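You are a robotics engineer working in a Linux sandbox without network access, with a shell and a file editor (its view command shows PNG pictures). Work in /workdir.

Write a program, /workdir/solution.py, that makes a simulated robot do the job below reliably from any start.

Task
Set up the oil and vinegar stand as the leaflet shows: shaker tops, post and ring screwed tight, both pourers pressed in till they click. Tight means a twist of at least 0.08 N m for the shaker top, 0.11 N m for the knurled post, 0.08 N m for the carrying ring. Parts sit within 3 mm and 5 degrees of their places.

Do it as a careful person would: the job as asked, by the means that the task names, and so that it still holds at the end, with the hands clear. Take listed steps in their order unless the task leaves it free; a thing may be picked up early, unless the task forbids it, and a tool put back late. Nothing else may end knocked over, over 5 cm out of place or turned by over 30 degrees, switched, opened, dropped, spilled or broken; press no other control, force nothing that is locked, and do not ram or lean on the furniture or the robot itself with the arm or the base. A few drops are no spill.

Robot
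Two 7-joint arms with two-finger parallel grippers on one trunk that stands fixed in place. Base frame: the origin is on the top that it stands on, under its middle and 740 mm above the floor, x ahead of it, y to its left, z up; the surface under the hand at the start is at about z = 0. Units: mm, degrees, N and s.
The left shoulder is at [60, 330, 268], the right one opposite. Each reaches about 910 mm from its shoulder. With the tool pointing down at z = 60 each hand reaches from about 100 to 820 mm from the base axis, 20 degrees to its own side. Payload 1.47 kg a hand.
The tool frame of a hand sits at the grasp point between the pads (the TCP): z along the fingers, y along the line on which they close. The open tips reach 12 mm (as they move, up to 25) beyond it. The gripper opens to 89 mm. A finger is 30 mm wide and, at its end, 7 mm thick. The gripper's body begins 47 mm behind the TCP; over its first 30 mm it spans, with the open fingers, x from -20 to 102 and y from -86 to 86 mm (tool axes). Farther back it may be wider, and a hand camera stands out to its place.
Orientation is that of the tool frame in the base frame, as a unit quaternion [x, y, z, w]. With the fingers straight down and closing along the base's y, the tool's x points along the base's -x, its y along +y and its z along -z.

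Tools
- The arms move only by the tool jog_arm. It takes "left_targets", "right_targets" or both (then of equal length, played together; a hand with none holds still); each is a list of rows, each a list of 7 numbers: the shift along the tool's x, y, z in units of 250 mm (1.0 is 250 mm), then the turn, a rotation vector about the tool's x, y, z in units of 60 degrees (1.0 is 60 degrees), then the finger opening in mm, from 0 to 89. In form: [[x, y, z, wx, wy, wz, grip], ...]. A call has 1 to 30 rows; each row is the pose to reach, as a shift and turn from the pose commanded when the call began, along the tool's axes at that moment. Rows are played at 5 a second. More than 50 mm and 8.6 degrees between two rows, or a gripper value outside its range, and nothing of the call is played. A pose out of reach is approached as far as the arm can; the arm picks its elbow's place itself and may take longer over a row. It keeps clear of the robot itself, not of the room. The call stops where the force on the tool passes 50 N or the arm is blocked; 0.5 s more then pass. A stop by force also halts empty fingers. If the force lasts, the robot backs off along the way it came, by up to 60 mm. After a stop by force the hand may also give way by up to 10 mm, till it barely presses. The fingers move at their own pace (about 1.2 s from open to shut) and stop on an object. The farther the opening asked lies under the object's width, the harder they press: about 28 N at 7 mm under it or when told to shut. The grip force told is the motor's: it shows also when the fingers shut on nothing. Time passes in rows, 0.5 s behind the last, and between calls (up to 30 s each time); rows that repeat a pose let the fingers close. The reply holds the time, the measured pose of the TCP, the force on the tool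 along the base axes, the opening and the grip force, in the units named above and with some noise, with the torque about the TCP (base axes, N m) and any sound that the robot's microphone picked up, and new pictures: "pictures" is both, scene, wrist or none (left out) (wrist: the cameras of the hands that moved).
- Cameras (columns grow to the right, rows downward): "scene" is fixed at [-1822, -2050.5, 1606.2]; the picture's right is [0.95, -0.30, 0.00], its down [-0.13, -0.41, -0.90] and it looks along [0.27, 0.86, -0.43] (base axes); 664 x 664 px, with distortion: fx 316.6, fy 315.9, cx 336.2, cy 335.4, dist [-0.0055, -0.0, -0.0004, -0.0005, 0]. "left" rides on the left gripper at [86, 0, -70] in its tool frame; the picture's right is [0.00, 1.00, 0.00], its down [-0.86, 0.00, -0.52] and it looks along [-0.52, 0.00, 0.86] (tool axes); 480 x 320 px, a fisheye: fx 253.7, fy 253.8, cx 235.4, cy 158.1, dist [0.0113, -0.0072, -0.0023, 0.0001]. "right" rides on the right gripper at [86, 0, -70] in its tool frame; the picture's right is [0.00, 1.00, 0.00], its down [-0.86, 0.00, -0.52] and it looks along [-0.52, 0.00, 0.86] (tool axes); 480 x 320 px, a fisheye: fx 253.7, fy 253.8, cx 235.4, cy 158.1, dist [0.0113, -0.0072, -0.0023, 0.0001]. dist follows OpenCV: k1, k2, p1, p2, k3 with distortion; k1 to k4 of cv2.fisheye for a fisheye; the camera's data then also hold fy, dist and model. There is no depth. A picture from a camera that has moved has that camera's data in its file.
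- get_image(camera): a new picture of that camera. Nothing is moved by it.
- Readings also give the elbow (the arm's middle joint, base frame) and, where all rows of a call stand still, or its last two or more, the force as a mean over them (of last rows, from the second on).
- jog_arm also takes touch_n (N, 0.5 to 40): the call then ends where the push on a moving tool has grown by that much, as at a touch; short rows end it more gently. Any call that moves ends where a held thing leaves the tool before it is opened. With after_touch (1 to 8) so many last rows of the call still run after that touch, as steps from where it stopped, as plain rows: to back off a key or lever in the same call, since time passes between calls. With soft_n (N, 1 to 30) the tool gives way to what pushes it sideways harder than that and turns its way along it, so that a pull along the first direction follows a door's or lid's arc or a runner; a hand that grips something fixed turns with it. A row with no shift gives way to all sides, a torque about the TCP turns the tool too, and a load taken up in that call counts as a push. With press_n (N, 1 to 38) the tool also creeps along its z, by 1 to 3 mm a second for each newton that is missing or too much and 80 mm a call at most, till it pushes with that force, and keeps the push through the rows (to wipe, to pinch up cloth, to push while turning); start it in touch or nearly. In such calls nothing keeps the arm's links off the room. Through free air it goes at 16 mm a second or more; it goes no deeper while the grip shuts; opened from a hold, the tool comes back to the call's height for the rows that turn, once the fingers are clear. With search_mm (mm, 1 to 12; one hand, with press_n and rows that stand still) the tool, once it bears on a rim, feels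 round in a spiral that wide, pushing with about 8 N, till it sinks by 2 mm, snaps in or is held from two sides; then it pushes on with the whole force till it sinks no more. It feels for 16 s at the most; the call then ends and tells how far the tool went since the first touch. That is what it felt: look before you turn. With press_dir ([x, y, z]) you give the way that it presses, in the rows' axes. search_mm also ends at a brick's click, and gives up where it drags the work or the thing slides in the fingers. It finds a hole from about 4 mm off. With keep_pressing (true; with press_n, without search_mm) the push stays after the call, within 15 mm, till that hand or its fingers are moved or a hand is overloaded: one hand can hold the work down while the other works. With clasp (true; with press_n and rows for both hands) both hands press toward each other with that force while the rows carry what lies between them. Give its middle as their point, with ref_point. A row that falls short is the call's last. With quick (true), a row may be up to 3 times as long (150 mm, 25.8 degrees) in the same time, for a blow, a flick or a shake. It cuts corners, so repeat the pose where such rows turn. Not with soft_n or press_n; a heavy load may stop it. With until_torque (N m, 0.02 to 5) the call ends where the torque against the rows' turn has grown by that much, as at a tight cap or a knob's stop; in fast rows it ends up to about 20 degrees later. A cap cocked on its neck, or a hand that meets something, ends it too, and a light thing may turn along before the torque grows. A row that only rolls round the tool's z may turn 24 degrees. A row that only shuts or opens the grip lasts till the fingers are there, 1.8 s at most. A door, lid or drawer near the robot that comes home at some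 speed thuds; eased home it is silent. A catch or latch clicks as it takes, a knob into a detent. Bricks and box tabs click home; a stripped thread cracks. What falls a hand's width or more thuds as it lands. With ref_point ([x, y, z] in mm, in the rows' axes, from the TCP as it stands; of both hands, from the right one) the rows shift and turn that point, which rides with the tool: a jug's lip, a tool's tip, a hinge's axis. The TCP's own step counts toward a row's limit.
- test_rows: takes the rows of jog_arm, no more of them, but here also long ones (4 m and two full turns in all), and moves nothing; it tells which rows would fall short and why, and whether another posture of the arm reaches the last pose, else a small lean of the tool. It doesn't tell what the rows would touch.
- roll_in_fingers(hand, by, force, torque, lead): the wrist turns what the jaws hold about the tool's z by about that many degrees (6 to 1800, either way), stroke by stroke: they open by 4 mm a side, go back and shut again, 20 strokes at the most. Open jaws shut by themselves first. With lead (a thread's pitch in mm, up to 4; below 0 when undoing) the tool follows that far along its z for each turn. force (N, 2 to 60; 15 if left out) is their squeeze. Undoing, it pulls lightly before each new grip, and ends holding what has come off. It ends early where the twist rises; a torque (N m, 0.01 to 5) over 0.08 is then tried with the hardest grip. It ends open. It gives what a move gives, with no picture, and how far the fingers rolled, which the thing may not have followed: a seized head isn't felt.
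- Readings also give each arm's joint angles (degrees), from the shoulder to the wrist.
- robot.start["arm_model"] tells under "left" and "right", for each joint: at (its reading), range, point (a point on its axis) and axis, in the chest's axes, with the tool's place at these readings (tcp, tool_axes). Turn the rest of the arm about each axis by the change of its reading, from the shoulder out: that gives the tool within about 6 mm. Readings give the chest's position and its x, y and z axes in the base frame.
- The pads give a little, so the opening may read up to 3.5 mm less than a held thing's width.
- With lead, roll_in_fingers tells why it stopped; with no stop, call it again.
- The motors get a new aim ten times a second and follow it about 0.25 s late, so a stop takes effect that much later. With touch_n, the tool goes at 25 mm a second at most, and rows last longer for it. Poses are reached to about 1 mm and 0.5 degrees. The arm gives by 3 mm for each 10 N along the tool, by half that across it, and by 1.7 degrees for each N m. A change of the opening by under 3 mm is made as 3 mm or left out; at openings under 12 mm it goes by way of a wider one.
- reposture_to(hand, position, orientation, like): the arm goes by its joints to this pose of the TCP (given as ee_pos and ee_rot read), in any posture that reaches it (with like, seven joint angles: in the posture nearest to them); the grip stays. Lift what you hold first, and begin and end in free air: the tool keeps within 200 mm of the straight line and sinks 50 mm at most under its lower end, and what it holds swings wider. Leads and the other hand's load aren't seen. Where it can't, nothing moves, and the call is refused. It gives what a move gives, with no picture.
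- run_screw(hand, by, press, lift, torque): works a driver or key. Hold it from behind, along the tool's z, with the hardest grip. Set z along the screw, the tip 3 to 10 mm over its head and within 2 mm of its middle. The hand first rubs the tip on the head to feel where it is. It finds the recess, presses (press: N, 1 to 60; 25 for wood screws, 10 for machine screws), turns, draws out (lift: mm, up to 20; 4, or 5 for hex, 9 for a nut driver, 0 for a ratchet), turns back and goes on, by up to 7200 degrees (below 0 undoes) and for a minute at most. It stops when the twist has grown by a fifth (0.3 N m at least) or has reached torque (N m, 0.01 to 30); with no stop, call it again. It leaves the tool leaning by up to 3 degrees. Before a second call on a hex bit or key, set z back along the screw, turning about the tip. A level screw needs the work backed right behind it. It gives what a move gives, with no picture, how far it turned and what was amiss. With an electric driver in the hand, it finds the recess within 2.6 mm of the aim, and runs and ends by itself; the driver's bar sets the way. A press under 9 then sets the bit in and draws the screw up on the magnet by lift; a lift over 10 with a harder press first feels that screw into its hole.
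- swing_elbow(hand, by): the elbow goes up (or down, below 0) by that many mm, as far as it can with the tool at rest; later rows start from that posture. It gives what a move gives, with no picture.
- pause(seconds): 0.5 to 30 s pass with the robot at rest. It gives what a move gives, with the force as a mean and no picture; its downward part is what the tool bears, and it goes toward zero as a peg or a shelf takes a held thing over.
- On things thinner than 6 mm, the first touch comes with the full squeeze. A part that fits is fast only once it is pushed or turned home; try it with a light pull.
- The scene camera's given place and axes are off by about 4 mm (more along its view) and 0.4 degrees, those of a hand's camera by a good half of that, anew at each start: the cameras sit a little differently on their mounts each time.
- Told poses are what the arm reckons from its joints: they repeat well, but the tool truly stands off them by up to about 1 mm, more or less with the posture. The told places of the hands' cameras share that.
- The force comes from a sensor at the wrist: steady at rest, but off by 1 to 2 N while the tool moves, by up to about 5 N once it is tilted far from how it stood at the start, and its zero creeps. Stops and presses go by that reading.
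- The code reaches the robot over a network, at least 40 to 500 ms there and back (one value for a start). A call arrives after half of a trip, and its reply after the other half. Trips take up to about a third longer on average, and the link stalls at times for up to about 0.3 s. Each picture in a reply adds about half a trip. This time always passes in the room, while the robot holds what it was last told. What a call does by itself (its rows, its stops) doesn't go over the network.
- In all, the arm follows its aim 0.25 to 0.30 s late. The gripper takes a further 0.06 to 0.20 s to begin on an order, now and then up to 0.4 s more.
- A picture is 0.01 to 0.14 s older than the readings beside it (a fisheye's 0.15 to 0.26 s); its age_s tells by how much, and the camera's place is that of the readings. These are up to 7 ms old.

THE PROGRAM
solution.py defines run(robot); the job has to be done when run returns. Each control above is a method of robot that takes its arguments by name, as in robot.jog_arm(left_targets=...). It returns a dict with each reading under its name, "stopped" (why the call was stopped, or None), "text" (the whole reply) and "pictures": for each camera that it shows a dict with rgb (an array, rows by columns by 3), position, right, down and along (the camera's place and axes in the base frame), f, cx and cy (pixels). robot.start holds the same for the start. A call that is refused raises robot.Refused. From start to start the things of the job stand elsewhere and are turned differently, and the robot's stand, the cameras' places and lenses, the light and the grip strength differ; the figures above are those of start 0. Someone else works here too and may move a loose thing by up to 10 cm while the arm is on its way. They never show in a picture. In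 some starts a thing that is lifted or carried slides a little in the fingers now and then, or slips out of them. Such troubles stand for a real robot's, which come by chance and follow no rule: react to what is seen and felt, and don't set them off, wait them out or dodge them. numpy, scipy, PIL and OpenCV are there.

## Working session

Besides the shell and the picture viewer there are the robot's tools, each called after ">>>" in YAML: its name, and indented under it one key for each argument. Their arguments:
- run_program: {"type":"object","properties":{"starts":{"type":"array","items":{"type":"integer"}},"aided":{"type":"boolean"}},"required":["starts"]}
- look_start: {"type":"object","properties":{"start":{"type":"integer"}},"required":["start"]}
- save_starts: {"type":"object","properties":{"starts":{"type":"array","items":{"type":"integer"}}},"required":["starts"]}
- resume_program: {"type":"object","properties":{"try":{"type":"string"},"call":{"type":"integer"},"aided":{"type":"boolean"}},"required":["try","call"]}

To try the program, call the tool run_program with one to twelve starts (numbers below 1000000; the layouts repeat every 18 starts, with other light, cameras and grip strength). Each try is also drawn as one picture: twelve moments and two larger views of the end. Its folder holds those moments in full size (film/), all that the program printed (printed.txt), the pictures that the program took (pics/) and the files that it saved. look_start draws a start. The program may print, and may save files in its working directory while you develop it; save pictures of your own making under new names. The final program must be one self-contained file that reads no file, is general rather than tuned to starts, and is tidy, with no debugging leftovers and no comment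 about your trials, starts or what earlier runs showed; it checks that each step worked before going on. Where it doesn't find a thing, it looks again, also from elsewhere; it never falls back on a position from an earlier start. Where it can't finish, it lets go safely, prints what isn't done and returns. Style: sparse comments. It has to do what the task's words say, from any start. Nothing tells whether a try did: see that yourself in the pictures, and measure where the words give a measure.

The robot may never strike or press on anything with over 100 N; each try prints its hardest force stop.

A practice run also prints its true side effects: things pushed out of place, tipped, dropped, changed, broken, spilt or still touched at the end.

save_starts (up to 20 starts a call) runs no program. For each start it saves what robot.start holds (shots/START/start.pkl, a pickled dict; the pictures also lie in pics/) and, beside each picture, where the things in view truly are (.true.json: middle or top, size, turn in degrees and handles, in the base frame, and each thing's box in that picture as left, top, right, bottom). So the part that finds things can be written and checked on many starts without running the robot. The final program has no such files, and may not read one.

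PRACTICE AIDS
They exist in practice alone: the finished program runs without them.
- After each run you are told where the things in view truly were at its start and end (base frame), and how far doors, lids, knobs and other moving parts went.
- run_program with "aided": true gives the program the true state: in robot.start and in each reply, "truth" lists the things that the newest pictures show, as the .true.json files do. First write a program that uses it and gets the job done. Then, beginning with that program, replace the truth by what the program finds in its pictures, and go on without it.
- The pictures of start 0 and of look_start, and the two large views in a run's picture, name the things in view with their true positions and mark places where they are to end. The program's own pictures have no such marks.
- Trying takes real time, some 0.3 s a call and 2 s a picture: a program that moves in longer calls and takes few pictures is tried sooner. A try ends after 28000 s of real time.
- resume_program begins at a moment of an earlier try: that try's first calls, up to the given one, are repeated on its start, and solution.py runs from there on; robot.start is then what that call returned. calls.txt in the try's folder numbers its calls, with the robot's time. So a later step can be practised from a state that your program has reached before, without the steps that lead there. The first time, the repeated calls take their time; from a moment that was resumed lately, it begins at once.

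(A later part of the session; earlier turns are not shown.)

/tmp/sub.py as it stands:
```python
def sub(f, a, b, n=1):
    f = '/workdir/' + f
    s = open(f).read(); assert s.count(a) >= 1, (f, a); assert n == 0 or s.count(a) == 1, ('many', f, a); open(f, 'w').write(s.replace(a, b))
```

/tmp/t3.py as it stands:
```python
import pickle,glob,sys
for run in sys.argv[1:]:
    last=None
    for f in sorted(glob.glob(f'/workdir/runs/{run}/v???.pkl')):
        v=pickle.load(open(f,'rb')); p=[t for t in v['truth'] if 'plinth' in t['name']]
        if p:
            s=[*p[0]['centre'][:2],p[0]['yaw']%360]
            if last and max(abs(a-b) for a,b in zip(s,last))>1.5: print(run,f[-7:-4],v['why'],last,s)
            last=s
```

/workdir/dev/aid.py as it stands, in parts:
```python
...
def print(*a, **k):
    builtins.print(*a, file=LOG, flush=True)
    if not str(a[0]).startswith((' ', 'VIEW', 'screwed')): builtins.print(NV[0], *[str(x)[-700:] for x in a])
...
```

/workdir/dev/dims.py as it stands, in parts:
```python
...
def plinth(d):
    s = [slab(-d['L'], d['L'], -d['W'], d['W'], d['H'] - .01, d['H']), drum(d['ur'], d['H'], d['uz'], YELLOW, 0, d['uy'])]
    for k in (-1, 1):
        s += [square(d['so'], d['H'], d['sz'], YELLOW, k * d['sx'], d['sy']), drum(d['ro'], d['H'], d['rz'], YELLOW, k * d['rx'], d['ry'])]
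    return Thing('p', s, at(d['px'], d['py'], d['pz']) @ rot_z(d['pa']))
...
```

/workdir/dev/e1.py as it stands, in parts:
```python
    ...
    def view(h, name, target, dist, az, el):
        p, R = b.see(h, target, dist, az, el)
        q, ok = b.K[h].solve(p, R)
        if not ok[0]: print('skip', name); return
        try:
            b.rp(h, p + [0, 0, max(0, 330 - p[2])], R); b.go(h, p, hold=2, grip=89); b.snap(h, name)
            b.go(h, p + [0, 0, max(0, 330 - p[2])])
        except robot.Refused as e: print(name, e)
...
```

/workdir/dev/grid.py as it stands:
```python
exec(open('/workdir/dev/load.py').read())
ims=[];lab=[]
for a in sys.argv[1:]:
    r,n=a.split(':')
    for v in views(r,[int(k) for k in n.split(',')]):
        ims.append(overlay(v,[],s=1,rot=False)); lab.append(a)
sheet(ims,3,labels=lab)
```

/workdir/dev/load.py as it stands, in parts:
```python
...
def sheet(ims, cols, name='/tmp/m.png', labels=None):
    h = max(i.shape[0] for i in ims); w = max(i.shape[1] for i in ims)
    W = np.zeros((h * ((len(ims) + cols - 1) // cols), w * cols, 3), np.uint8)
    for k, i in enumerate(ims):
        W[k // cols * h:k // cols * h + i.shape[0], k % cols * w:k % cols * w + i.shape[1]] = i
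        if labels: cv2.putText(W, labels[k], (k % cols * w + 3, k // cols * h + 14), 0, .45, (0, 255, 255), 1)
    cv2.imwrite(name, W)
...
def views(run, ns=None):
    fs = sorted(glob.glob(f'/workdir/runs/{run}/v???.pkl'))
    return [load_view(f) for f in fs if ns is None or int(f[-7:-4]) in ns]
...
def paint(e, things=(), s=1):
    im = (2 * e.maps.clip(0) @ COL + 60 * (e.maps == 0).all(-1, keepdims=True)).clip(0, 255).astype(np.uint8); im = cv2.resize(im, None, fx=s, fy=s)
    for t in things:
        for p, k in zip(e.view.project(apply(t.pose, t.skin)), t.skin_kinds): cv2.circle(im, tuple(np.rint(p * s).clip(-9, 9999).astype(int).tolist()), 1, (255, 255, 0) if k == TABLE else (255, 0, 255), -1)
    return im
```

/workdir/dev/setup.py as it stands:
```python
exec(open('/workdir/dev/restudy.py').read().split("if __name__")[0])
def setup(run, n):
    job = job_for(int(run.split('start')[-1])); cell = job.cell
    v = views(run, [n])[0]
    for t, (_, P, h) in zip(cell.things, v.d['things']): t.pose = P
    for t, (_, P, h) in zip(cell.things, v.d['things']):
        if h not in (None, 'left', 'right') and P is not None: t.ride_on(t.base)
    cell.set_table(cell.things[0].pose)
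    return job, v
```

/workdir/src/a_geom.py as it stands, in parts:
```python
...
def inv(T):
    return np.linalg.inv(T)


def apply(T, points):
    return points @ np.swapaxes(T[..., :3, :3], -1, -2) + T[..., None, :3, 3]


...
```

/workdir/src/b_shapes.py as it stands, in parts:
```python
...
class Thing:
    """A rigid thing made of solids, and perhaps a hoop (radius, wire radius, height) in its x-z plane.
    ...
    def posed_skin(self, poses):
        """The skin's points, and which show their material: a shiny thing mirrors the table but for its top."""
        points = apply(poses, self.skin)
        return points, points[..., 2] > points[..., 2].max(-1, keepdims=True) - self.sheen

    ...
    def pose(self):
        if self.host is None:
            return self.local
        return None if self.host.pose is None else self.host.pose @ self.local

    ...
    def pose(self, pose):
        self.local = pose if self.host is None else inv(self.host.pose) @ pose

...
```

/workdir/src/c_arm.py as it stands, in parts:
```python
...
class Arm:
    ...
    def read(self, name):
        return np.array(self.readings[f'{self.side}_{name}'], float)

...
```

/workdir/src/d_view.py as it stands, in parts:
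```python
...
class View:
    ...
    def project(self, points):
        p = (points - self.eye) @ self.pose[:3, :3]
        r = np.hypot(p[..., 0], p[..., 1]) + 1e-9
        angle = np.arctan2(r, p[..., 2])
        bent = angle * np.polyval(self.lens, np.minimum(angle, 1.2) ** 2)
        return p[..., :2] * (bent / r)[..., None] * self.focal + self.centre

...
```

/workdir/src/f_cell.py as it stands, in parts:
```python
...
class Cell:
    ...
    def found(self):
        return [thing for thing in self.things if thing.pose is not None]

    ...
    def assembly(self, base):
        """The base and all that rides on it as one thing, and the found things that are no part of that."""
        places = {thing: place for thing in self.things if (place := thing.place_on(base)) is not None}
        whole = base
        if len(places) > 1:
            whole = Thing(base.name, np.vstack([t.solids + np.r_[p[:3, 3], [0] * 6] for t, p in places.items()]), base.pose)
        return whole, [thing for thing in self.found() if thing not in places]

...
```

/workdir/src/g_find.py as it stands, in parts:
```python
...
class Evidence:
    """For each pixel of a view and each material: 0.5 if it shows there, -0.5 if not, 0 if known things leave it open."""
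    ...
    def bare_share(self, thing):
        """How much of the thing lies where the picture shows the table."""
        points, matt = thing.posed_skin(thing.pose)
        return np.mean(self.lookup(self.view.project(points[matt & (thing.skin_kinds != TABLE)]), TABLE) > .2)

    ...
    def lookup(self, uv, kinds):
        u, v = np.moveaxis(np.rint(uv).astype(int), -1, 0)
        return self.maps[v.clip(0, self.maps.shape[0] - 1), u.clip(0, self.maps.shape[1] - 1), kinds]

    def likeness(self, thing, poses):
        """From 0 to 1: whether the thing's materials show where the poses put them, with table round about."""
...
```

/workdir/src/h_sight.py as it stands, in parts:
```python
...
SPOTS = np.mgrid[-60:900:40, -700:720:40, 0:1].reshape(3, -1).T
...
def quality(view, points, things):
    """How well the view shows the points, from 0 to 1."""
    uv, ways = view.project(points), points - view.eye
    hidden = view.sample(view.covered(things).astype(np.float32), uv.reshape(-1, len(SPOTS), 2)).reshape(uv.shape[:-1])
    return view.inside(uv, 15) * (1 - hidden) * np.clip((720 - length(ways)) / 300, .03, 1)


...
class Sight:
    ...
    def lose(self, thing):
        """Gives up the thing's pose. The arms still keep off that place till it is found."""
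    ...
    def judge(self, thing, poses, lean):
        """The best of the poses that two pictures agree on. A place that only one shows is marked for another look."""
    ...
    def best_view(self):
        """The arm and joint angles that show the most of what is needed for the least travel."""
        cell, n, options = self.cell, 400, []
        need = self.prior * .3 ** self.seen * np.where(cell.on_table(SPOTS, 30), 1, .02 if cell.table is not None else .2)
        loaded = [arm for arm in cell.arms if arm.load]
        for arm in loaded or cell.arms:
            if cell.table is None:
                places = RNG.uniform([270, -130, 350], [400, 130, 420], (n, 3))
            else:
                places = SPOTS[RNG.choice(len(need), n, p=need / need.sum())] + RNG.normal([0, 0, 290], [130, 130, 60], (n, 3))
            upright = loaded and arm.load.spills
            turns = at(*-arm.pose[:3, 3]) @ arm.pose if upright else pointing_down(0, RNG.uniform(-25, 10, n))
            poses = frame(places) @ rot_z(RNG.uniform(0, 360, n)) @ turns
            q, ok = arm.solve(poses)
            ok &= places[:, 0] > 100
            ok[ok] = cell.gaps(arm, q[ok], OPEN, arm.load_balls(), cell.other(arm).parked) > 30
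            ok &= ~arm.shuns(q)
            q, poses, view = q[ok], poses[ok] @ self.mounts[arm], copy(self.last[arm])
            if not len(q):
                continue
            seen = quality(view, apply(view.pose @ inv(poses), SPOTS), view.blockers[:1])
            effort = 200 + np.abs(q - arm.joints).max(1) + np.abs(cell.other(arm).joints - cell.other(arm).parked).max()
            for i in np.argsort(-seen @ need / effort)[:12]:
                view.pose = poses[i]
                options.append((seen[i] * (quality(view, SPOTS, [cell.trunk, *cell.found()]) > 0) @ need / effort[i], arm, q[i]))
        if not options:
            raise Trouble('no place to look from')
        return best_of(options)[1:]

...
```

>>> run_program:
  starts: [72,74]
  aided: true

```text
start 72: the program ran to its end; ended at 888 s after 568 calls; force stops 0; side effects: none; picture: runs/057_start72/film.png
truly, at the start (base frame, mm): salt shaker middle [272.0, 148.0, 29.0], turned -31.0 degrees; pepper shaker middle [229.0, -221.0, 29.0], turned 173.0 degrees; oil bottle middle [418.0, 136.0, 58.0], turned -130.0 degrees; vinegar bottle middle [150.0, 120.0, 58.0], turned -165.0 degrees; shaker top middle [257.0, -326.0, 9.0], turned 134.0 degrees; shaker top middle [179.0, -341.0, 9.0], turned -79.0 degrees; knurled post middle [368.0, -246.0, 75.0], turned -91.0 degrees; carrying ring middle [440.0, -21.0, 7.0], turned -56.0 degrees; pourer middle [67.0, -185.0, 11.0], turned -88.0 degrees; pourer middle [124.0, -161.0, 11.0], turned 48.0 degrees; fittings block middle [367.0, -306.0, 10.0], turned -91.0 degrees; marble plinth middle [305.0, -50.0, 20.0], turned -90.0 degrees; leaflet middle [635.0, -140.0, 133.0], turned -100.0 degrees
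truly, at the end (base frame, mm): salt shaker middle [269.0, -5.0, 49.0], turned -90.0 degrees; pepper shaker middle [269.0, -95.0, 49.0], turned 179.0 degrees; oil bottle middle [335.0, 8.0, 78.0], turned 167.0 degrees; vinegar bottle middle [336.0, -108.0, 78.0], turned -131.0 degrees; shaker top middle [269.0, -95.0, 77.0], turned -85.0 degrees; shaker top middle [269.0, -5.0, 77.0], turned 78.0 degrees; knurled post middle [317.0, -50.0, 90.0], turned -163.0 degrees; carrying ring middle [317.0, -50.0, 179.0], turned -91.0 degrees; pourer middle [336.0, -108.0, 151.0], turned 21.0 degrees; pourer middle [335.0, 8.0, 151.0], turned 12.0 degrees
6 lose plinth in check_stand [303.6 -49.9  20.1] truth [305.0, -50.0, 20.0] -90.0 0 err [-1.4  0.1  0.1]
6 the plinth is not where it was
16 lose plinth in check_stand [304.5 -50.1  19.8] truth [305.0, -50.0, 20.0] -90.0 0 err [-0.5 -0.1 -0.2]
16 the plinth is not where it was
29 lose plinth in check_stand [305.  -49.8  20. ] truth [305.0, -50.0, 20.0] -90.0 0 err [0.  0.2 0. ]
29 the plinth is not where it was
49 not found: plinth
61 lose plinth in check_stand [304.5 -49.7  20. ] truth [305.0, -50.0, 20.0] -90.0 0 err [-0.5  0.3 -0. ]
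61 the plinth is not where it was
71 lose plinth in check_stand [305.3 -49.7  20. ] truth [305.0, -50.0, 20.0] -90.0 0 err [ 0.3  0.3 -0. ]
71 the plinth is not where it was
80 lose plinth in check_stand [304.7 -49.5  20.1] truth [305.0, -50.0, 20.0] -90.0 0 err [-0.3  0.5  0.1]
80 the plinth is not where it was
94 The stand is set up.
94 cpu 93.662137362

start 74: the program ran to its end; ended at 1096 s after 682 calls; force stops 0; side effects: none; picture: runs/057_start74/film.png
truly, at the start (base frame, mm): salt shaker middle [464.0, -150.0, 29.0], turned -47.0 degrees; pepper shaker middle [757.0, 68.0, 29.0], turned -20.0 degrees; oil bottle middle [603.0, 94.0, 58.0], turned 79.0 degrees; vinegar bottle middle [772.0, -163.0, 58.0], turned 92.0 degrees; shaker top middle [320.0, 112.0, 9.0], turned 26.0 degrees; knurled post middle [267.0, -93.0, 75.0], turned -172.0 degrees; carrying ring middle [488.0, 142.0, 7.0], turned 97.0 degrees; pourer middle [287.0, -6.0, 11.0], turned 161.0 degrees; pourer middle [232.0, 11.0, 11.0], turned 95.0 degrees; leaflet middle [516.0, -363.0, 133.0], turned -178.0 degrees; marble plinth middle [450.0, -5.0, 20.0], turned -180.0 degrees; fittings block middle [208.0, -101.0, 10.0], turned -172.0 degrees
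truly, at the end (base frame, mm): salt shaker middle [493.0, 30.0, 49.0], turned -1.0 degrees; pepper shaker middle [403.0, 32.0, 49.0], turned -91.0 degrees; oil bottle middle [505.0, -37.0, 78.0], turned -116.0 degrees; vinegar bottle middle [389.0, -34.0, 78.0], turned 100.0 degrees; shaker top middle [403.0, 32.0, 77.0], turned -179.0 degrees; shaker top middle [493.0, 30.0, 77.0], turned 5.0 degrees; knurled post middle [447.0, -17.0, 90.0], turned 93.0 degrees; carrying ring middle [447.0, -17.0, 179.0], turned -2.0 degrees; pourer middle [389.0, -34.0, 151.0], turned 135.0 degrees; pourer middle [505.0, -37.0, 151.0], turned 47.0 degrees; leaflet middle [516.0, -363.0, 133.0], turned -178.0 degrees
8 lose plinth in check_stand [450.   -5.1  20.1] truth [450.0, -5.0, 20.0] -180.0 0 err [-0.  -0.1  0.1]
8 the plinth is not where it was
17 lose plinth in check_stand [450.2  -3.9  19.5] truth [450.0, -5.0, 20.0] -180.0 0 err [ 0.2  1.1 -0.5]
17 the plinth is not where it was
34 lose plinth in check_stand [450.7  -4.7  19.6] truth [450.0, -5.0, 20.0] -180.0 0 err [ 0.7  0.3 -0.4]
34 the plinth is not where it was
42 dabs knurled post 4
47 lose plinth in check_stand [447.6  -5.6  19.6] truth [447.0, -5.0, 20.0] 179.0 0 err [ 0.6 -0.6 -0.4]
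47 the plinth is not where it was
60 lose plinth in check_stand [446.9  -5.7  19.9] truth [447.0, -5.0, 20.0] 179.0 0 err [-0.1 -0.7 -0.1]
60 the plinth is not where it was
80 not found: plinth
100 not found: plinth
110 lose plinth in check_stand [447.9  -5.4  19.8] truth [447.0, -5.0, 20.0] 179.0 0 err [ 0.9 -0.4 -0.2]
110 the plinth is not where it was
119 reposture_to was refused: it found no way there; nothing moved
122 The stand is set up.
122 cpu 146.78757229599998
```

```bash
cd /workdir && python /tmp/t3.py 057_start74 057_start72; awk '/^VIEW 41 /,/^VIEW 47 /' runs/057_start74/log.txt | sed "s/{'head pan.*//" | cut -c1-220
```

```text
057_start74 043 check_seated [450.0, -5.0, 180.0] [447.0, -5.0, 179.0]
VIEW 41 search left cpu 38
  found plinth 7 0.78 [449.3  -4.2  20.1] 0.0 truth [450.0, -5.0, 20.0] -180.0 0 err [-0.7  0.8  0.1]
  363 l rep  [448.7 -16.3 190.3] q [  43   12   -1  109    0   59 -124] w 19.7 F [ 0.  -0.2 -2.2] Tz 0.00  
VIEW 42 bring_over left cpu 39
    fit knurled post 0.74 moved [ 1.2  0.7 -4.3] [ 0.3 -0.7  0. ] truth [449.0, -17.0, 122.0] 95.0 1 err [ 0.2  0.8 -0.1]
    fit plinth 0.83 moved [ 0.2  0.3 -0.4] [ 0.   0.  -0.1] truth [450.0, -5.0, 20.0] -180.0 0 err [-0.5  1.1 22.1]
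  366 l jog1  [449.8 -15.9 181.2] q [  42   12   -1  109    1   59 -124] w 19.7 F [ 0.   0.1 -2.2] Tz 0.00  
  367 l jog2 {'touch_n': 7} [449.9 -16.1 174.6] q [  42   13   -1  110    1   58 -124] w 19.7 F [-0.1 -0.1 -2.3] Tz 0.01  
  369 l jog14 {'touch_n': 5} [450.7 -15.7 162.5] q [  42   14   -1  111    1   56 -124] w 19.7 F [ 0.4 -0.4 -2.7] Tz 0.02 row 10 (left hand): the force on the tool changed by as much as was asked;  
  dab knurled post h 4.9 fit 0.6
  371 l jog2  [449.7 -16.4 173.1] q [  42   13   -1  110    1   57 -124] w 19.7 F [ 0.   0.  -2.2] Tz 0.01  
  371 l jog1  [448.  -16.7 182. ] q [  42   12    0  109    1   59 -124] w 19.7 F [ 0.1 -0.2 -2.3] Tz 0.00  
  372 l jog2 {'touch_n': 7} [448.3 -17.  174. ] q [  42   13    0  110    1   57 -124] w 19.7 F [ 0.  -0.1 -2.5] Tz 0.02  
  375 l jog14 {'touch_n': 5} [449.4 -16.  162.8] q [  42   14    0  111    1   56 -124] w 19.7 F [ 1.5 -0.6 -2.3] Tz 0.02 row 9 (left hand): the force on the tool changed by as much as was asked; t 
  dab knurled post h 5.2 fit 0.9
  376 l jog2  [448.1 -15.9 172.8] q [  42   13    0  110    1   57 -124] w 19.7 F [ 0.  -0.2 -2.6] Tz 0.01  
  377 l jog1  [450.5 -15.7 181.8] q [  42   12    0  109    1   59 -124] w 19.7 F [ 0.  -0.1 -2.3] Tz 0.00  
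  378 l jog2 {'touch_n': 7} [450.7 -15.9 175. ] q [  42   13    0  110    1   58 -124] w 19.7 F [ 0.1  0.  -2.1] Tz 0.01  
  380 l jog14 {'touch_n': 5} [451.3 -15.3 170.8] q [  41   13    0  110    1   57 -124] w 19.7 F [-0.2 -0.2 -2.3] Tz 0.00 row 6 (left hand): the force on the tool changed by as much as was asked; t 
  dab knurled post h 13.2 fit 8.9
  381 l jog2  [451.2 -15.1 181.3] q [  41   12    0  109    1   58 -124] w 19.7 F [-0.1 -0.1 -2.2] Tz 0.00  
  382 l jog1  [449.8 -15.5 181.6] q [  41   13    0  109    1   59 -124] w 19.7 F [-0.9  0.4 -1.9] Tz 0.00  
  383 l jog2 {'touch_n': 7} [449.8 -15.4 174. ] q [  41   13    0  109    1   58 -125] w 19.7 F [ 0.   0.  -2.3] Tz 0.00  
  385 l jog14 {'touch_n': 5} [448.6 -16.2 162.6] q [  41   14    0  110    1   57 -125] w 19.7 F [-2.5  1.6 -1.4] Tz 0.01 row 10 (left hand): the force on the tool changed by as much as was asked;  
  dab knurled post h 5.0 fit 0.7
dabs knurled post 4
  386 l jog1  [449.7 -15.9 162.6] q [  41   14    0  111    1   56 -125] w 29.9 F [-0.3 -0.2 -0.6] Tz 0.01  
  388 l jog3  [451.1 -15.4 222.8] q [  40   10    1  105    1   65 -125] w 29.9 F [-0.2  0.2 -0.5] Tz 0.00  
VIEW 43 check_seated left cpu 40
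    fit plinth 0.84 moved [-3.  -0.1 -0.3] [ 0.   0.  -1.2] truth [447.0, -5.0, 20.0] 179.0 0 err [-0.4  1.  61.4]
    fit knurled post 0.88 moved [0.  0.1 0.3] [0.  0.2 0. ] truth [447.0, -17.0, 94.0] 94.0 0 err [-0.4  1.1 -0.3]
  391 l jog1  [451.2 -15.5 222.5] q [  40   11    1  105    1   65 -124] w 33.1 F [-0.2 -0.3 -0.5] Tz 0.00  
  395 l rep  [448.7 -15.9 220.2] q [ 42  10   0 106   0  64  21] w 33.1 F [-0.3  0.1 -0.4] Tz 0.01  
  399 l rep  [446.7 -16.  217.4] q [ 45  10  -4 107   1  64 166] w 33.1 F [-0.3 -0.1 -0.3] Tz 0.01  
VIEW 44 reach_down left cpu 40
    fit plinth 0.83 moved [ 1.3  0.6 -0.4] [0.  0.  0.3] truth [447.0, -5.0, 20.0] 179.0 0 err [ 0.9  1.6 61.4]
    fit knurled post 0.91 moved [ 0.2 -0.3  0. ] [ 0.  0. -0.] truth [447.0, -17.0, 94.0] 94.0 0 err [ 0.9  1.3 -0.6]
  402 l jog1  [447.8 -16.  202.7] q [ 45  11  -4 108   1  61 166] w 33.1 F [-0.2  0.  -0.7] Tz 0.00  
  404 l jog9 {'touch_n': 7} [447.9 -16.2 157.4] q [ 41  14   1 112   0  54 167] w 33.1 F [-0.3  0.  -0.4] Tz 0.01  
  406 l jog1  [447.7 -16.2 157.2] q [ 41  14   1 112   0  54 167] w 19.7 F [-0.9 -0.3 -0.2] Tz 0.00  
  409 l jog16 {'until_torque': 0.2} [447.5 -16.1 156.5] q [   5   17   40  112  -14   55 -160] w 19.7 F [-0.6  0.  -0.3] Tz 0.02  
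  411 l jog1  [447.6 -16.1 156.5] q [   5   17   40  112  -14   55 -160] w 31.9 F [-0.4  0.1 -0.3] Tz 0.00  
  414 l jog16  [448.3 -15.5 156.7] q [ 41  14   1 112   0  54 167] w 31.9 F [-0.2 -0.1 -0.4] Tz 0.01  
  416 l jog1  [447.7 -16.1 156.7] q [ 41  14   1 112   0  54 167] w 19.7 F [-0.6 -0.2 -0.4] Tz -0.02  
  420 l jog16 {'until_torque': 0.2} [447.6 -16.1 155.6] q [   4   18   40  112  -14   56 -159] w 19.7 F [-0.7  0.  -0.1] Tz -0.02  
  421 l jog1  [447.6 -16.2 155.5] q [   5   18   40  112  -14   56 -159] w 31.9 F [-0.4 -0.1  0. ] Tz 0.01  
  425 l jog16  [447.9 -15.6 155.3] q [ 41  14   1 112   0  54 167] w 31.9 F [-0.2 -0.1 -0.4] Tz 0.01  
  426 l jog1  [447.6 -16.  155.3] q [ 41  14   1 112   0  54 167] w 20.0 F [-0.6 -0.7 -0.3] Tz 0.02  
  430 l jog16 {'until_torque': 0.2} [447.4 -16.1 154.1] q [   4   18   41  112  -14   55 -159] w 20.0 F [-0.3  0.5 -0.2] Tz -0.01  
  432 l jog1  [447.4 -16.2 154. ] q [   4   18   41  112  -14   55 -159] w 31.9 F [-0.3 -0.3 -0.4] Tz 0.01  
  435 l jog16  [447.9 -15.9 154.4] q [ 41  14   1 112   0  54 167] w 31.9 F [-0.4 -0.2 -0.4] Tz 0.00  
  437 l jog1  [447.6 -16.1 154.4] q [ 41  14   1 112   0  54 167] w 20.0 F [-0.1  0.  -0.2] Tz 0.01  
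  442 l jog26 {'until_torque': 0.2} [447.6 -16.1 154.2] q [ 34  14   8 112  -2  54 101] w 20.0 F [-0.3  0.2 -0.4] Tz -0.13 row 16 (left hand): the torque grew by the amount asked; the commanded pose 
  443 l jog1  [447.7 -16.1 154.1] q [ 34  14   8 112  -2  54 102] w 31.9 F [-0.3  0.  -0.3] Tz 0.01  
  444 l jog3  [448.  -16.1 214.1] q [ 34  10   8 107  -1  63 101] w 31.9 F [-0.5  0.  -0.5] Tz 0.00  
VIEW 45 check_seated left cpu 41
    fit plinth 0.84 moved [ 0.6 -0.4 -0.5] [0.  0.  0.1] truth [447.0, -5.0, 20.0] 179.0 0 err [ 1.5  1.3 59.3]
    fit knurled post 0.84 moved [-0.1  0.2  0.3] [ 0.4 -0.2  0. ] truth [447.0, -17.0, 90.0] 98.0 0 err [ 1.   0.9 -0.4]
screwed knurled post 1075.1035937453682
  448 l jog1  [448.  -16.1 213.9] q [ 34  10   8 107  -1  63 101] w 66.1 F [-0.5  0.  -0.3] Tz 0.01  
  450 l rep  [484.3 132.7 128. ] q [ 22   8   4 124  -4  49  60] w 66.1 F [ 0.1  0.4 -0.2] Tz 0.01  
  451 l rep  [491.  144.7  85.9] q [ 23  12   0 127   0  41  30] w 66.1 F [-0.5 -0.2 -0.3] Tz 0.01  
VIEW 46 pick left cpu 42
    fit plinth 0.91 moved [-0.9 -1.8  0. ] [ 0.  0. -0.] truth [447.0, -5.0, 20.0] 179.0 0 err [ 0.6 -0.6 59.3]
    fit carrying ring 0.92 moved [-0.5 -1.5  0. ] [0.  0.  0.3] truth [488.0, 142.0, 7.0] 97.0 98 err [-0.2  1.1 -0.3]
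  454 l jog1  [490.7 142.3  71.1] q [ 23  14   1 128   0  38  31] w 66.1 F [-0.5  0.  -0.1] Tz 0.02  
  456 l jog9 {'touch_n': 7} [490.5 143.4  25.6] q [ 23  20   1 129   0  32  31] w 66.1 F [-0.4 -0.3 -0.3] Tz 0.03  
  458 l jog1  [490.5 143.4  25.8] q [ 23  20   1 129   0  31  31] w 40.9 F [-0.4 -0.3  0.1] Tz 0.02  
  460 l jog7  [490.2 143.5  50.6] q [ 23  17   1 128   0  35  31] w 40.9 F [-0.2  0.1 -1.1] Tz 0.02  
  463 l rep  [371.9  96.7 163.4] q [ 10   0   8 132  39  70 -76] w 40.9 F [ 1.4 -2.2 -0.7] Tz -0.24  
  465 l rep  [369.2  22.5 181.7] q [  13   10    2  133   71   81 -115] w 40.9 F [ 1.5 -5.7 -0.3] Tz -0.53  
  466 l rep  [448.    1.1 213. ] q [  10   21    1  134  103   93 -156] w 40.9 F [ 0.6 -8.9 -0.5] Tz -0.09  
VIEW 47 bring_over left cpu 42
```

```bash
cd /workdir && python dev/grid.py 057_start74:61,62,63,64,65,66,67,68,69 && cat src/g_find.py
```

```text
# ---------------------------------------------------------------- finding things

# Lightness, yellowness and redness of each material, counted from the table's, and how much they vary.
TONES = np.float32([[1 / 3, 1 / 3, 1 / 3], [.5, .5, -1], [.65, -1.35, .7]])
MATERIALS = [([40, 27, 0], [45, 9, 5]), ([-145, 11, 3], [38, 11, 6]), ([-90, 67, -44], [42, 28, 20]),
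             ([-115, 46, 41], [42, 20, 20]), ([-20, 108, -36], [55, 30, 14]), ([-10, 83, -3], [45, 20, 8])]
COMPASS = round_about(12, 2 * np.pi)[:, :2]


def density(tones, mean, spread):
    spread = np.float32(spread)
    return np.prod((1 + ((tones - np.float32(mean)) / spread) ** 2 / 6) ** -3.5 / spread, -1)


class Evidence:
    """For each pixel of a view and each material: 0.5 if it shows there, -0.5 if not, 0 if known things leave it open."""

    def __init__(self, view, things):
        self.view, self.rays, self.doubtful, self.searched = view, np.float32(view.rays()), [], set()
        self.maps = np.zeros(self.rays.shape[:2] + (TABLE + 1,), np.float32)
        ground = view.eye - self.rays * view.eye[2] / np.minimum(self.rays[..., 2:], -.01)
        blocked = view.covered(view.blockers, 3) | ~view.inside(view.pixels(), 1)
        table = (length(ground - [330, 0, 0]) < 420) & (ground[..., 0] > 30) & ~blocked & ~view.covered(things)
        if table.sum() < 1500:
            return
        tones = view.image @ TONES.T
        light, yellow, _ = np.median(tones[table], 0)
        tones -= np.median(tones[table & (tones[..., 1] <= yellow) & (tones[..., 0] > light - 60)], 0)
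        weight = np.exp(-length(tones / np.float32([50, 9, 7])) ** 2)
        sums = cv2.GaussianBlur(np.dstack([tones * weight[..., None], weight]), (0, 0), 12)
        local = tones - np.minimum(sums[..., :3] / (sums[..., 3:] + .02), np.float32([70, 9, 9]))
        bare, shaded, scuffed = (density(local, [0, 0, 0], [10, 4, 3]), density(local, [-35, 0, 0], [25, 5, 4]),
                                 density(local, [5, 25, 0], [10, 18, 4]))
        odds = np.dstack([density(tones, *material) for material in MATERIALS] + [4 * bare + shaded + .15 * scuffed])
        self.maps[~blocked] = (odds / (odds.sum(-1, keepdims=True) + 1e-8) - .5)[~blocked]
        self.doubtful = [thing for thing in things if self.bare_share(thing) > .35]
        for thing in things:
            self.explain(thing)

    def bare_share(self, thing):
        """How much of the thing lies where the picture shows the table."""
        points, matt = thing.posed_skin(thing.pose)
        return np.mean(self.lookup(self.view.project(points[matt & (thing.skin_kinds != TABLE)]), TABLE) > .2)

    def explain(self, thing):
        """A known thing may hide anything. Other materials than its own count only before the plinth and the block."""
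        for kind in np.unique(thing.hull[:, 8]).astype(int):
            unexplained = np.arange(TABLE + 1) != kind
            unexplained[[RED, WOOD, TABLE]] &= kind != WOOD, kind != BRASS, False
            pixels = self.view.covered([thing], 2, kind)
            self.maps[pixels] = self.maps[pixels].clip(0) * unexplained * (not isinstance(thing, (Leaflet, Part)))

    def lookup(self, uv, kinds):
        u, v = np.moveaxis(np.rint(uv).astype(int), -1, 0)
        return self.maps[v.clip(0, self.maps.shape[0] - 1), u.clip(0, self.maps.shape[1] - 1), kinds]

    def likeness(self, thing, poses):
        """From 0 to 1: whether the thing's materials show where the poses put them, with table round about."""
        points, matt = thing.posed_skin(poses)
        shown = self.lookup(self.view.project(points), thing.skin_kinds)
        groups = thing.skin_kinds[:, None] == np.unique(thing.skin_kinds)
        shares = (matt * (shown + .5) * (shown != 0)) @ groups / (matt * np.where(shown == 0, .3, 1) @ groups)
        uv = self.view.project(apply(poses, thing.shell[:, np.r_[0:16:2, 32:48:2]].reshape(-1, 3)))
        margin = 3 + 400 / length(poses[:, None, None, :3, 3] - self.view.eye)
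        around = np.take_along_axis(uv, (uv @ COMPASS.T).argmax(1)[..., None], 1) + margin * COMPASS
        return shares.prod(1) ** (1 / shares.shape[1]) * np.sqrt(.5 + self.lookup(around, TABLE).mean(1))

    def guesses(self, thing, rests, n):
        """Poses at rest that put some point of the thing on a pixel of its material."""
        beside = cv2.GaussianBlur(self.maps[..., TABLE] + .5, (0, 0), 5) ** 2 * (self.rays[..., 2] < -.3)
        points = RNG.integers(len(thing.skin), size=n)
        pixels = np.zeros(n, int)
        for kind in np.unique(thing.skin_kinds):
            weight = np.cumsum(self.maps[..., kind].clip(0) * beside, dtype=float)
            these = thing.skin_kinds[points] == kind
            pixels[these] = np.searchsorted(weight, RNG.random(these.sum()) * weight[-1])
        poses = rot_z(RNG.uniform(0, 360, n)) @ rests[RNG.integers(len(rests), size=n)]
        rays, offsets = self.rays.reshape(-1, 3)[pixels], apply(poses, thing.skin[points, None])[:, 0]
        poses[:, :3, 3] += self.view.eye + rays * (offsets[:, 2:] - self.view.eye[2]) / rays[:, 2:] - offsets
        return poses[thing.skin_kinds[points] != TABLE]


def shaken(thing, pose, n=20):
    """Poses round this one, half of them turned end for end."""
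    middle = apply(pose, (thing.low + thing.high)[None] / 2)[0]
    moves = frame(middle + RNG.normal(0, 6, (n, 3)), RNG.normal(0, 12, (n, 3))) @ rot_z(180 * np.arange(n)) @ frame(-middle)
    return moves @ pose @ rot_z(RNG.normal(0, 20, n))


def candidates(thing, source, evidence, rest, possible, ground=None):
    """Distinct poses of the thing that suit the source picture, each moved to where it suits all the evidence best.
    With a ground they may lean and lie on what stands there."""
    middle, size, rests = (thing.low + thing.high) / 2, length(thing.high - thing.low), rest[None]
    if ground:
        rests = frame(turn=RNG.normal(0, 15, (300, 3))) @ rest
        rests = at(z=RNG.uniform(0, 22, 300) - apply(rests, thing.skin)[..., 2].min(1)) @ rests
    poses = source.guesses(thing, rests, 16000)
    poses = ground.settle(thing, poses) if ground else poses
    poses = poses[possible(apply(poses, thing.skin[::4]))][:3000]
    scores = source.likeness(thing, poses)
    if not (scores > .1).any():
        return []
    for share, keep, tries in ((1, 40, 25), (.6, 20, 40), (.3, 8, 60), (.15, 4, 80), (.08, 4, 80)):
        poses = poses[np.argsort(-scores)[:300]]
        places = apply(poses, middle[None])
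        crowded = np.tril(cdist(places[:, 0], places[:, 0]) < size / 3, -1).sum(1)
        order = np.argsort(crowded // (keep // 5 + 1), kind='stable')[:keep]
        poses, places, keep = poses[order], places[order], len(order)
        shifts, turns = RNG.normal(size=(2, keep, tries, 3)) * share
        shifts *= (size / 12 + 3) * (1 - UP)
        turns *= 1500 / (size + 20) * (1 if ground else UP)
        turns[..., 2] += 90 * RNG.integers(4, size=(keep, tries)) * (RNG.random((keep, tries)) < .2)
        shifts[:, 0] = turns[:, 0] = 0
        trials = frame(places + shifts, turns * UP) @ frame(turn=turns * (1 - UP)) @ frame(-places) @ poses[:, None]
        trials = ground.settle(thing, trials) if ground else trials
        totals = sum(each.likeness(thing, trials.reshape(-1, 4, 4)) for each in evidence).reshape(keep, tries)
        totals *= possible(apply(trials, thing.skin[::4]))
        poses, scores = trials[np.arange(keep), totals.argmax(1)], totals.max(1)
    return poses[np.argsort(-scores)]
```

View /tmp/m.png

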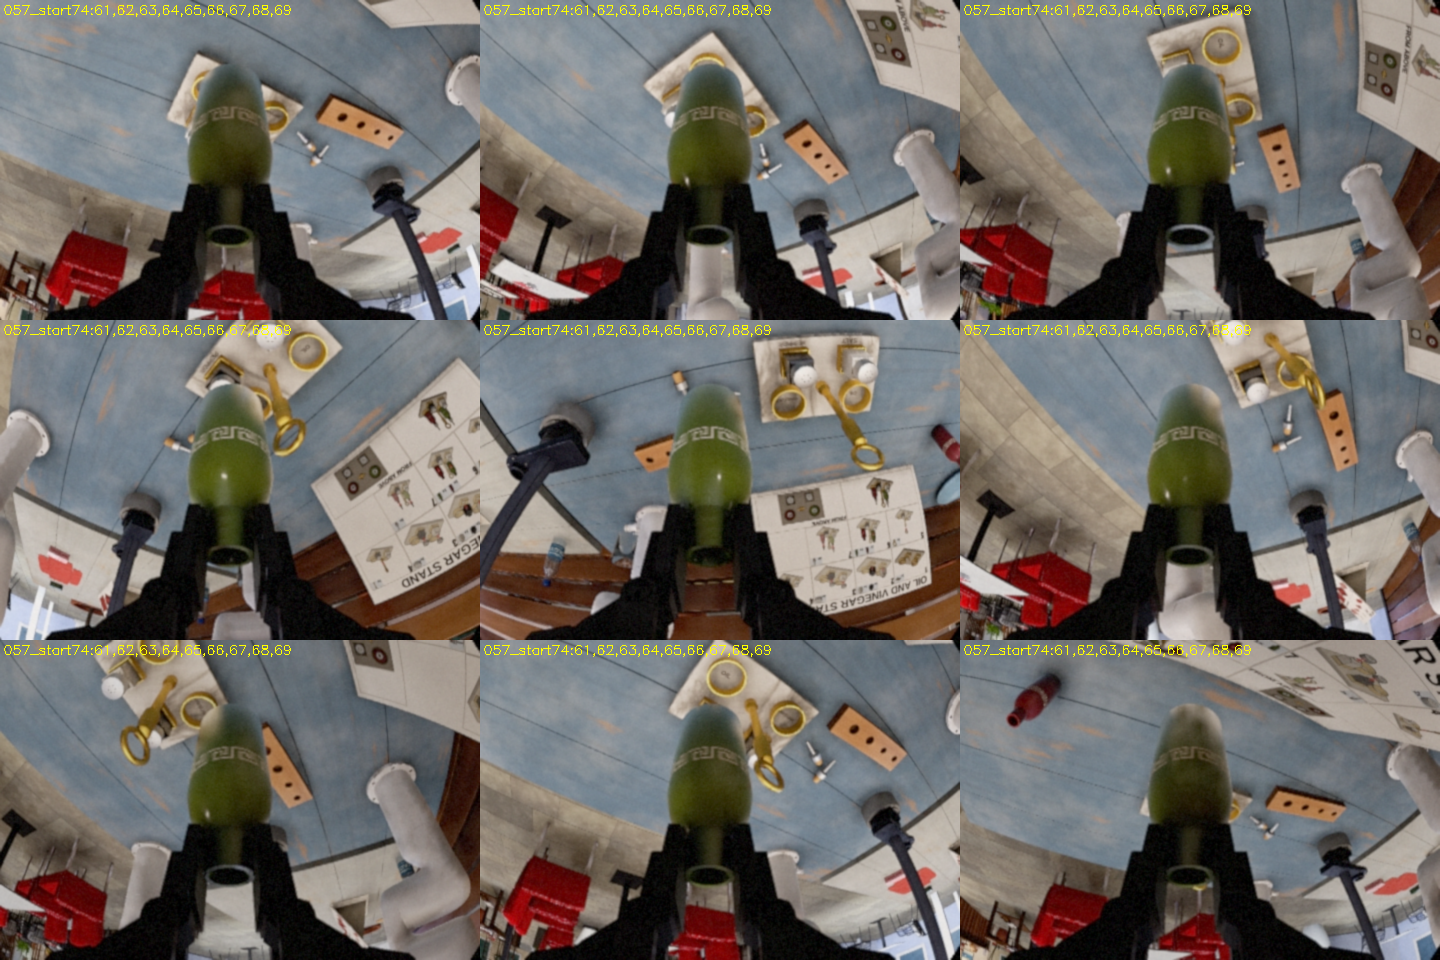

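```bash
cd /workdir && export OMP_NUM_THREADS=1 && cat > /tmp/e.py <<'EOF'
exec(open('/tmp/sub.py').read())
sub('src/h_sight.py', '''            seen = quality(view, apply(view.pose @ inv(poses), SPOTS), view.blockers[:1])
''', '''            hand = view.blockers[0]
            held = [Thing(arm.load.name, arm.load.hull, hand.pose @ arm.load.local)] if loaded else []
            seen = quality(view, apply(view.pose @ inv(poses), SPOTS), [hand, *held])
''')
EOF
python /tmp/e.py; cat dev/load.py; cat > /tmp/t.py <<'EOF'
exec(open('/workdir/dev/setup.py').read())
run='057_start74'
job, v = setup(run, 60); cell = job.cell; sight=job.sight
P = job.plinth.pose.copy()
oil=[t for t in cell.things if t.name=='oil bottle'][0]; i=cell.things.index(oil)
sight.lose(job.plinth)
for n in range(61,75):
    v=views(run,[n])[0]; oil.pose=v.d['things'][i][1]
    v.evidence=Evidence(v,cell.found())
    whole=cell.assembly(job.plinth)[0]
    sight.evidence.append(v.evidence)
    sc=np.array([e.likeness(whole,P[None])[0] for e in sight.evidence])
    whole.pose=P
    print(n, np.round(sc[-1],2), 'bare', round(v.evidence.bare_share(whole),2), sight.judge(job.plinth,[P],False)[0])
    job.plinth.local=None
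EOF
python /tmp/t.py
```

```text
import glob, pickle, json, time, sys, os
for _f in sorted(glob.glob('/workdir/src/*.py')): exec(compile(open(_f).read(), _f, 'exec'))
np.set_printoptions(precision=2, suppress=True, linewidth=200)
def overlay(view, things, others=(), s=4, crop=None, gamma=.7, pad=14, rot=True):
    im = (255 * (np.clip(np.exp(view.image / 130) - 30, 0, 255) / 255) ** gamma).astype(np.uint8)[..., ::-1]
    im = cv2.resize(im, None, fx=s, fy=s, interpolation=cv2.INTER_CUBIC); allp = []
    for t in things:
        P = view.visible_edges(t, [o for o in others if o is not t])
        if not len(P): continue
        uv, n, c = view.across_edges(t.pose, P, 3); off, st = nearest_edge(c); allp.append(uv)
        for p, o, k in zip(uv, off, st):
            cv2.circle(im, tuple(np.rint((p + .5) * s - .5).astype(int).tolist()), 1, (0, 255, 0) if abs(o) < 1 and k > 7 else (0, 0, 255), -1)
    if crop and allp:
        uv = np.vstack(allp); c = (uv.min(0) + uv.max(0)) / 2; h = max((uv.max(0) - uv.min(0)) / 2) + pad
        M = np.array([[crop / (2 * h * s), 0, -(c[0] - h) * crop / (2 * h)], [0, crop / (2 * h * s), -(c[1] - h) * crop / (2 * h)]])
        im = cv2.warpAffine(im, M, (crop, crop))
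    elif crop: im = cv2.resize(im, (crop, crop))
    return np.ascontiguousarray(im[::-1, ::-1]) if rot else im
def sheet(ims, cols, name='/tmp/m.png', labels=None):
    h = max(i.shape[0] for i in ims); w = max(i.shape[1] for i in ims)
    W = np.zeros((h * ((len(ims) + cols - 1) // cols), w * cols, 3), np.uint8)
    for k, i in enumerate(ims):
        W[k // cols * h:k // cols * h + i.shape[0], k % cols * w:k % cols * w + i.shape[1]] = i
        if labels: cv2.putText(W, labels[k], (k % cols * w + 3, k // cols * h + 14), 0, .45, (0, 255, 255), 1)
    cv2.imwrite(name, W)
def load_view(f):
    d = pickle.load(open(f, 'rb')); p = dict(d['picture']); p['rgb'] = cv2.imdecode(p['rgb'], 1)
    if int(f.split('runs/')[-1][:3]) <= 32: d['pose'] = d['tcp'] @ at(-.55, .3, -.8) @ inv(d['tcp']) @ d['pose']
    v = View(p, d['pose'], [Thing(n, s, P) for n, s, P in d['blockers']]); v.d = d; v.truth = d['truth']; return v
def make(name):
    col = [c for k, c in (('pepper', BLACK), ('oil', GREEN), ('vinegar', RED), ('', WHITE)) if k in name][0]
    if 'ouzo' in name: return None
    for k, c in (('shaker top', Top), ('shaker', Shaker), ('bottle', Bottle), ('post', Post), ('ring', Ring), ('pourer', Pourer)):
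        if k in name: return c(name, None, None, col)
    if 'leaflet' in name: return Leaflet(name, Leaflet.solids)
    for k, c in (('plinth', PLINTH), ('block', Block.solids)):
        if k in name: return Thing(name, c)
def believed(v):
    out = []
    for n, P, h in v.d['things']:
        if P is not None: t = make(n); t.pose = P; out.append(t)
    return out
def views(run, ns=None):
    fs = sorted(glob.glob(f'/workdir/runs/{run}/v???.pkl'))
    return [load_view(f) for f in fs if ns is None or int(f[-7:-4]) in ns]
COL = np.array([[255, 255, 255], [160, 0, 160], [0, 200, 0], [0, 0, 255], [0, 255, 255], [0, 120, 255], [110, 50, 0]])
def paint(e, things=(), s=1):
    im = (2 * e.maps.clip(0) @ COL + 60 * (e.maps == 0).all(-1, keepdims=True)).clip(0, 255).astype(np.uint8); im = cv2.resize(im, None, fx=s, fy=s)
    for t in things:
        for p, k in zip(e.view.project(apply(t.pose, t.skin)), t.skin_kinds): cv2.circle(im, tuple(np.rint(p * s).clip(-9, 9999).astype(int).tolist()), 1, (255, 255, 0) if k == TABLE else (255, 0, 255), -1)
    return im
61 0.0 bare 0.0 0
62 0.0 bare 0.0 0
63 0.0 bare 0.0 0
64 0.17 bare 0.0 0
65 0.3 bare 0.0 0
66 0.19 bare 0.0 0
67 0.11 bare 0.0 0
68 0.09 bare 0.0 0
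69 0.0 bare 0.0 0
70 0.0 bare 0.0 0
71 0.13 bare 0.0 0
72 0.33 bare 0.03 0
73 0.0 bare 0.0 0
74 0.0 bare 0.0 0
```

```bash
cd /workdir && export OMP_NUM_THREADS=1 && grep -H "lose plinth" runs/0[34]*/log.txt runs/05[0-4]*/log.txt | cut -c1-200; cat > /tmp/t.py <<'EOF'
exec(open('/workdir/dev/setup.py').read())
run='057_start74'
job, v = setup(run, 60); cell = job.cell; sight=job.sight
P = job.plinth.pose.copy()
oil=[t for t in cell.things if t.name=='oil bottle'][0]; i=cell.things.index(oil)
sight.lose(job.plinth); ims=[]
for n in (65,72,64,66):
    v=views(run,[n])[0]; oil.pose=v.d['things'][i][1]
    e=v.evidence=Evidence(v,cell.found())
    thing=cell.assembly(job.plinth)[0]; thing.pose=P
    points, matt = thing.posed_skin(P[None])
    shown = e.lookup(v.project(points), thing.skin_kinds)
    groups = thing.skin_kinds[:, None] == np.unique(thing.skin_kinds)
    shares = (matt * (shown + .5) * (shown != 0)) @ groups / (matt * np.where(shown == 0, .3, 1) @ groups)
    print(n, groups.sum(0), shares, e.likeness(thing,P[None]))
    ims.append(paint(e,[thing],1.5))
sheet(ims,2)
EOF
python /tmp/t.py
```

```text
runs/054_start70/log.txt:lose plinth in check_stand [448.8  -5.3  20.1] truth [450.0, -5.0, 20.0] 180.0 0 err [-1.2 -0.3  0.1]
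65 [27  8 29] [[0.67 0.07 0.65]] [0.3]
72 [27  8 29] [[0.64 0.12 0.57]] [0.33]
64 [27  8 29] [[0.72 0.01 0.74]] [0.17]
66 [27  8 29] [[0.72 0.04 0.66]] [0.19]
```

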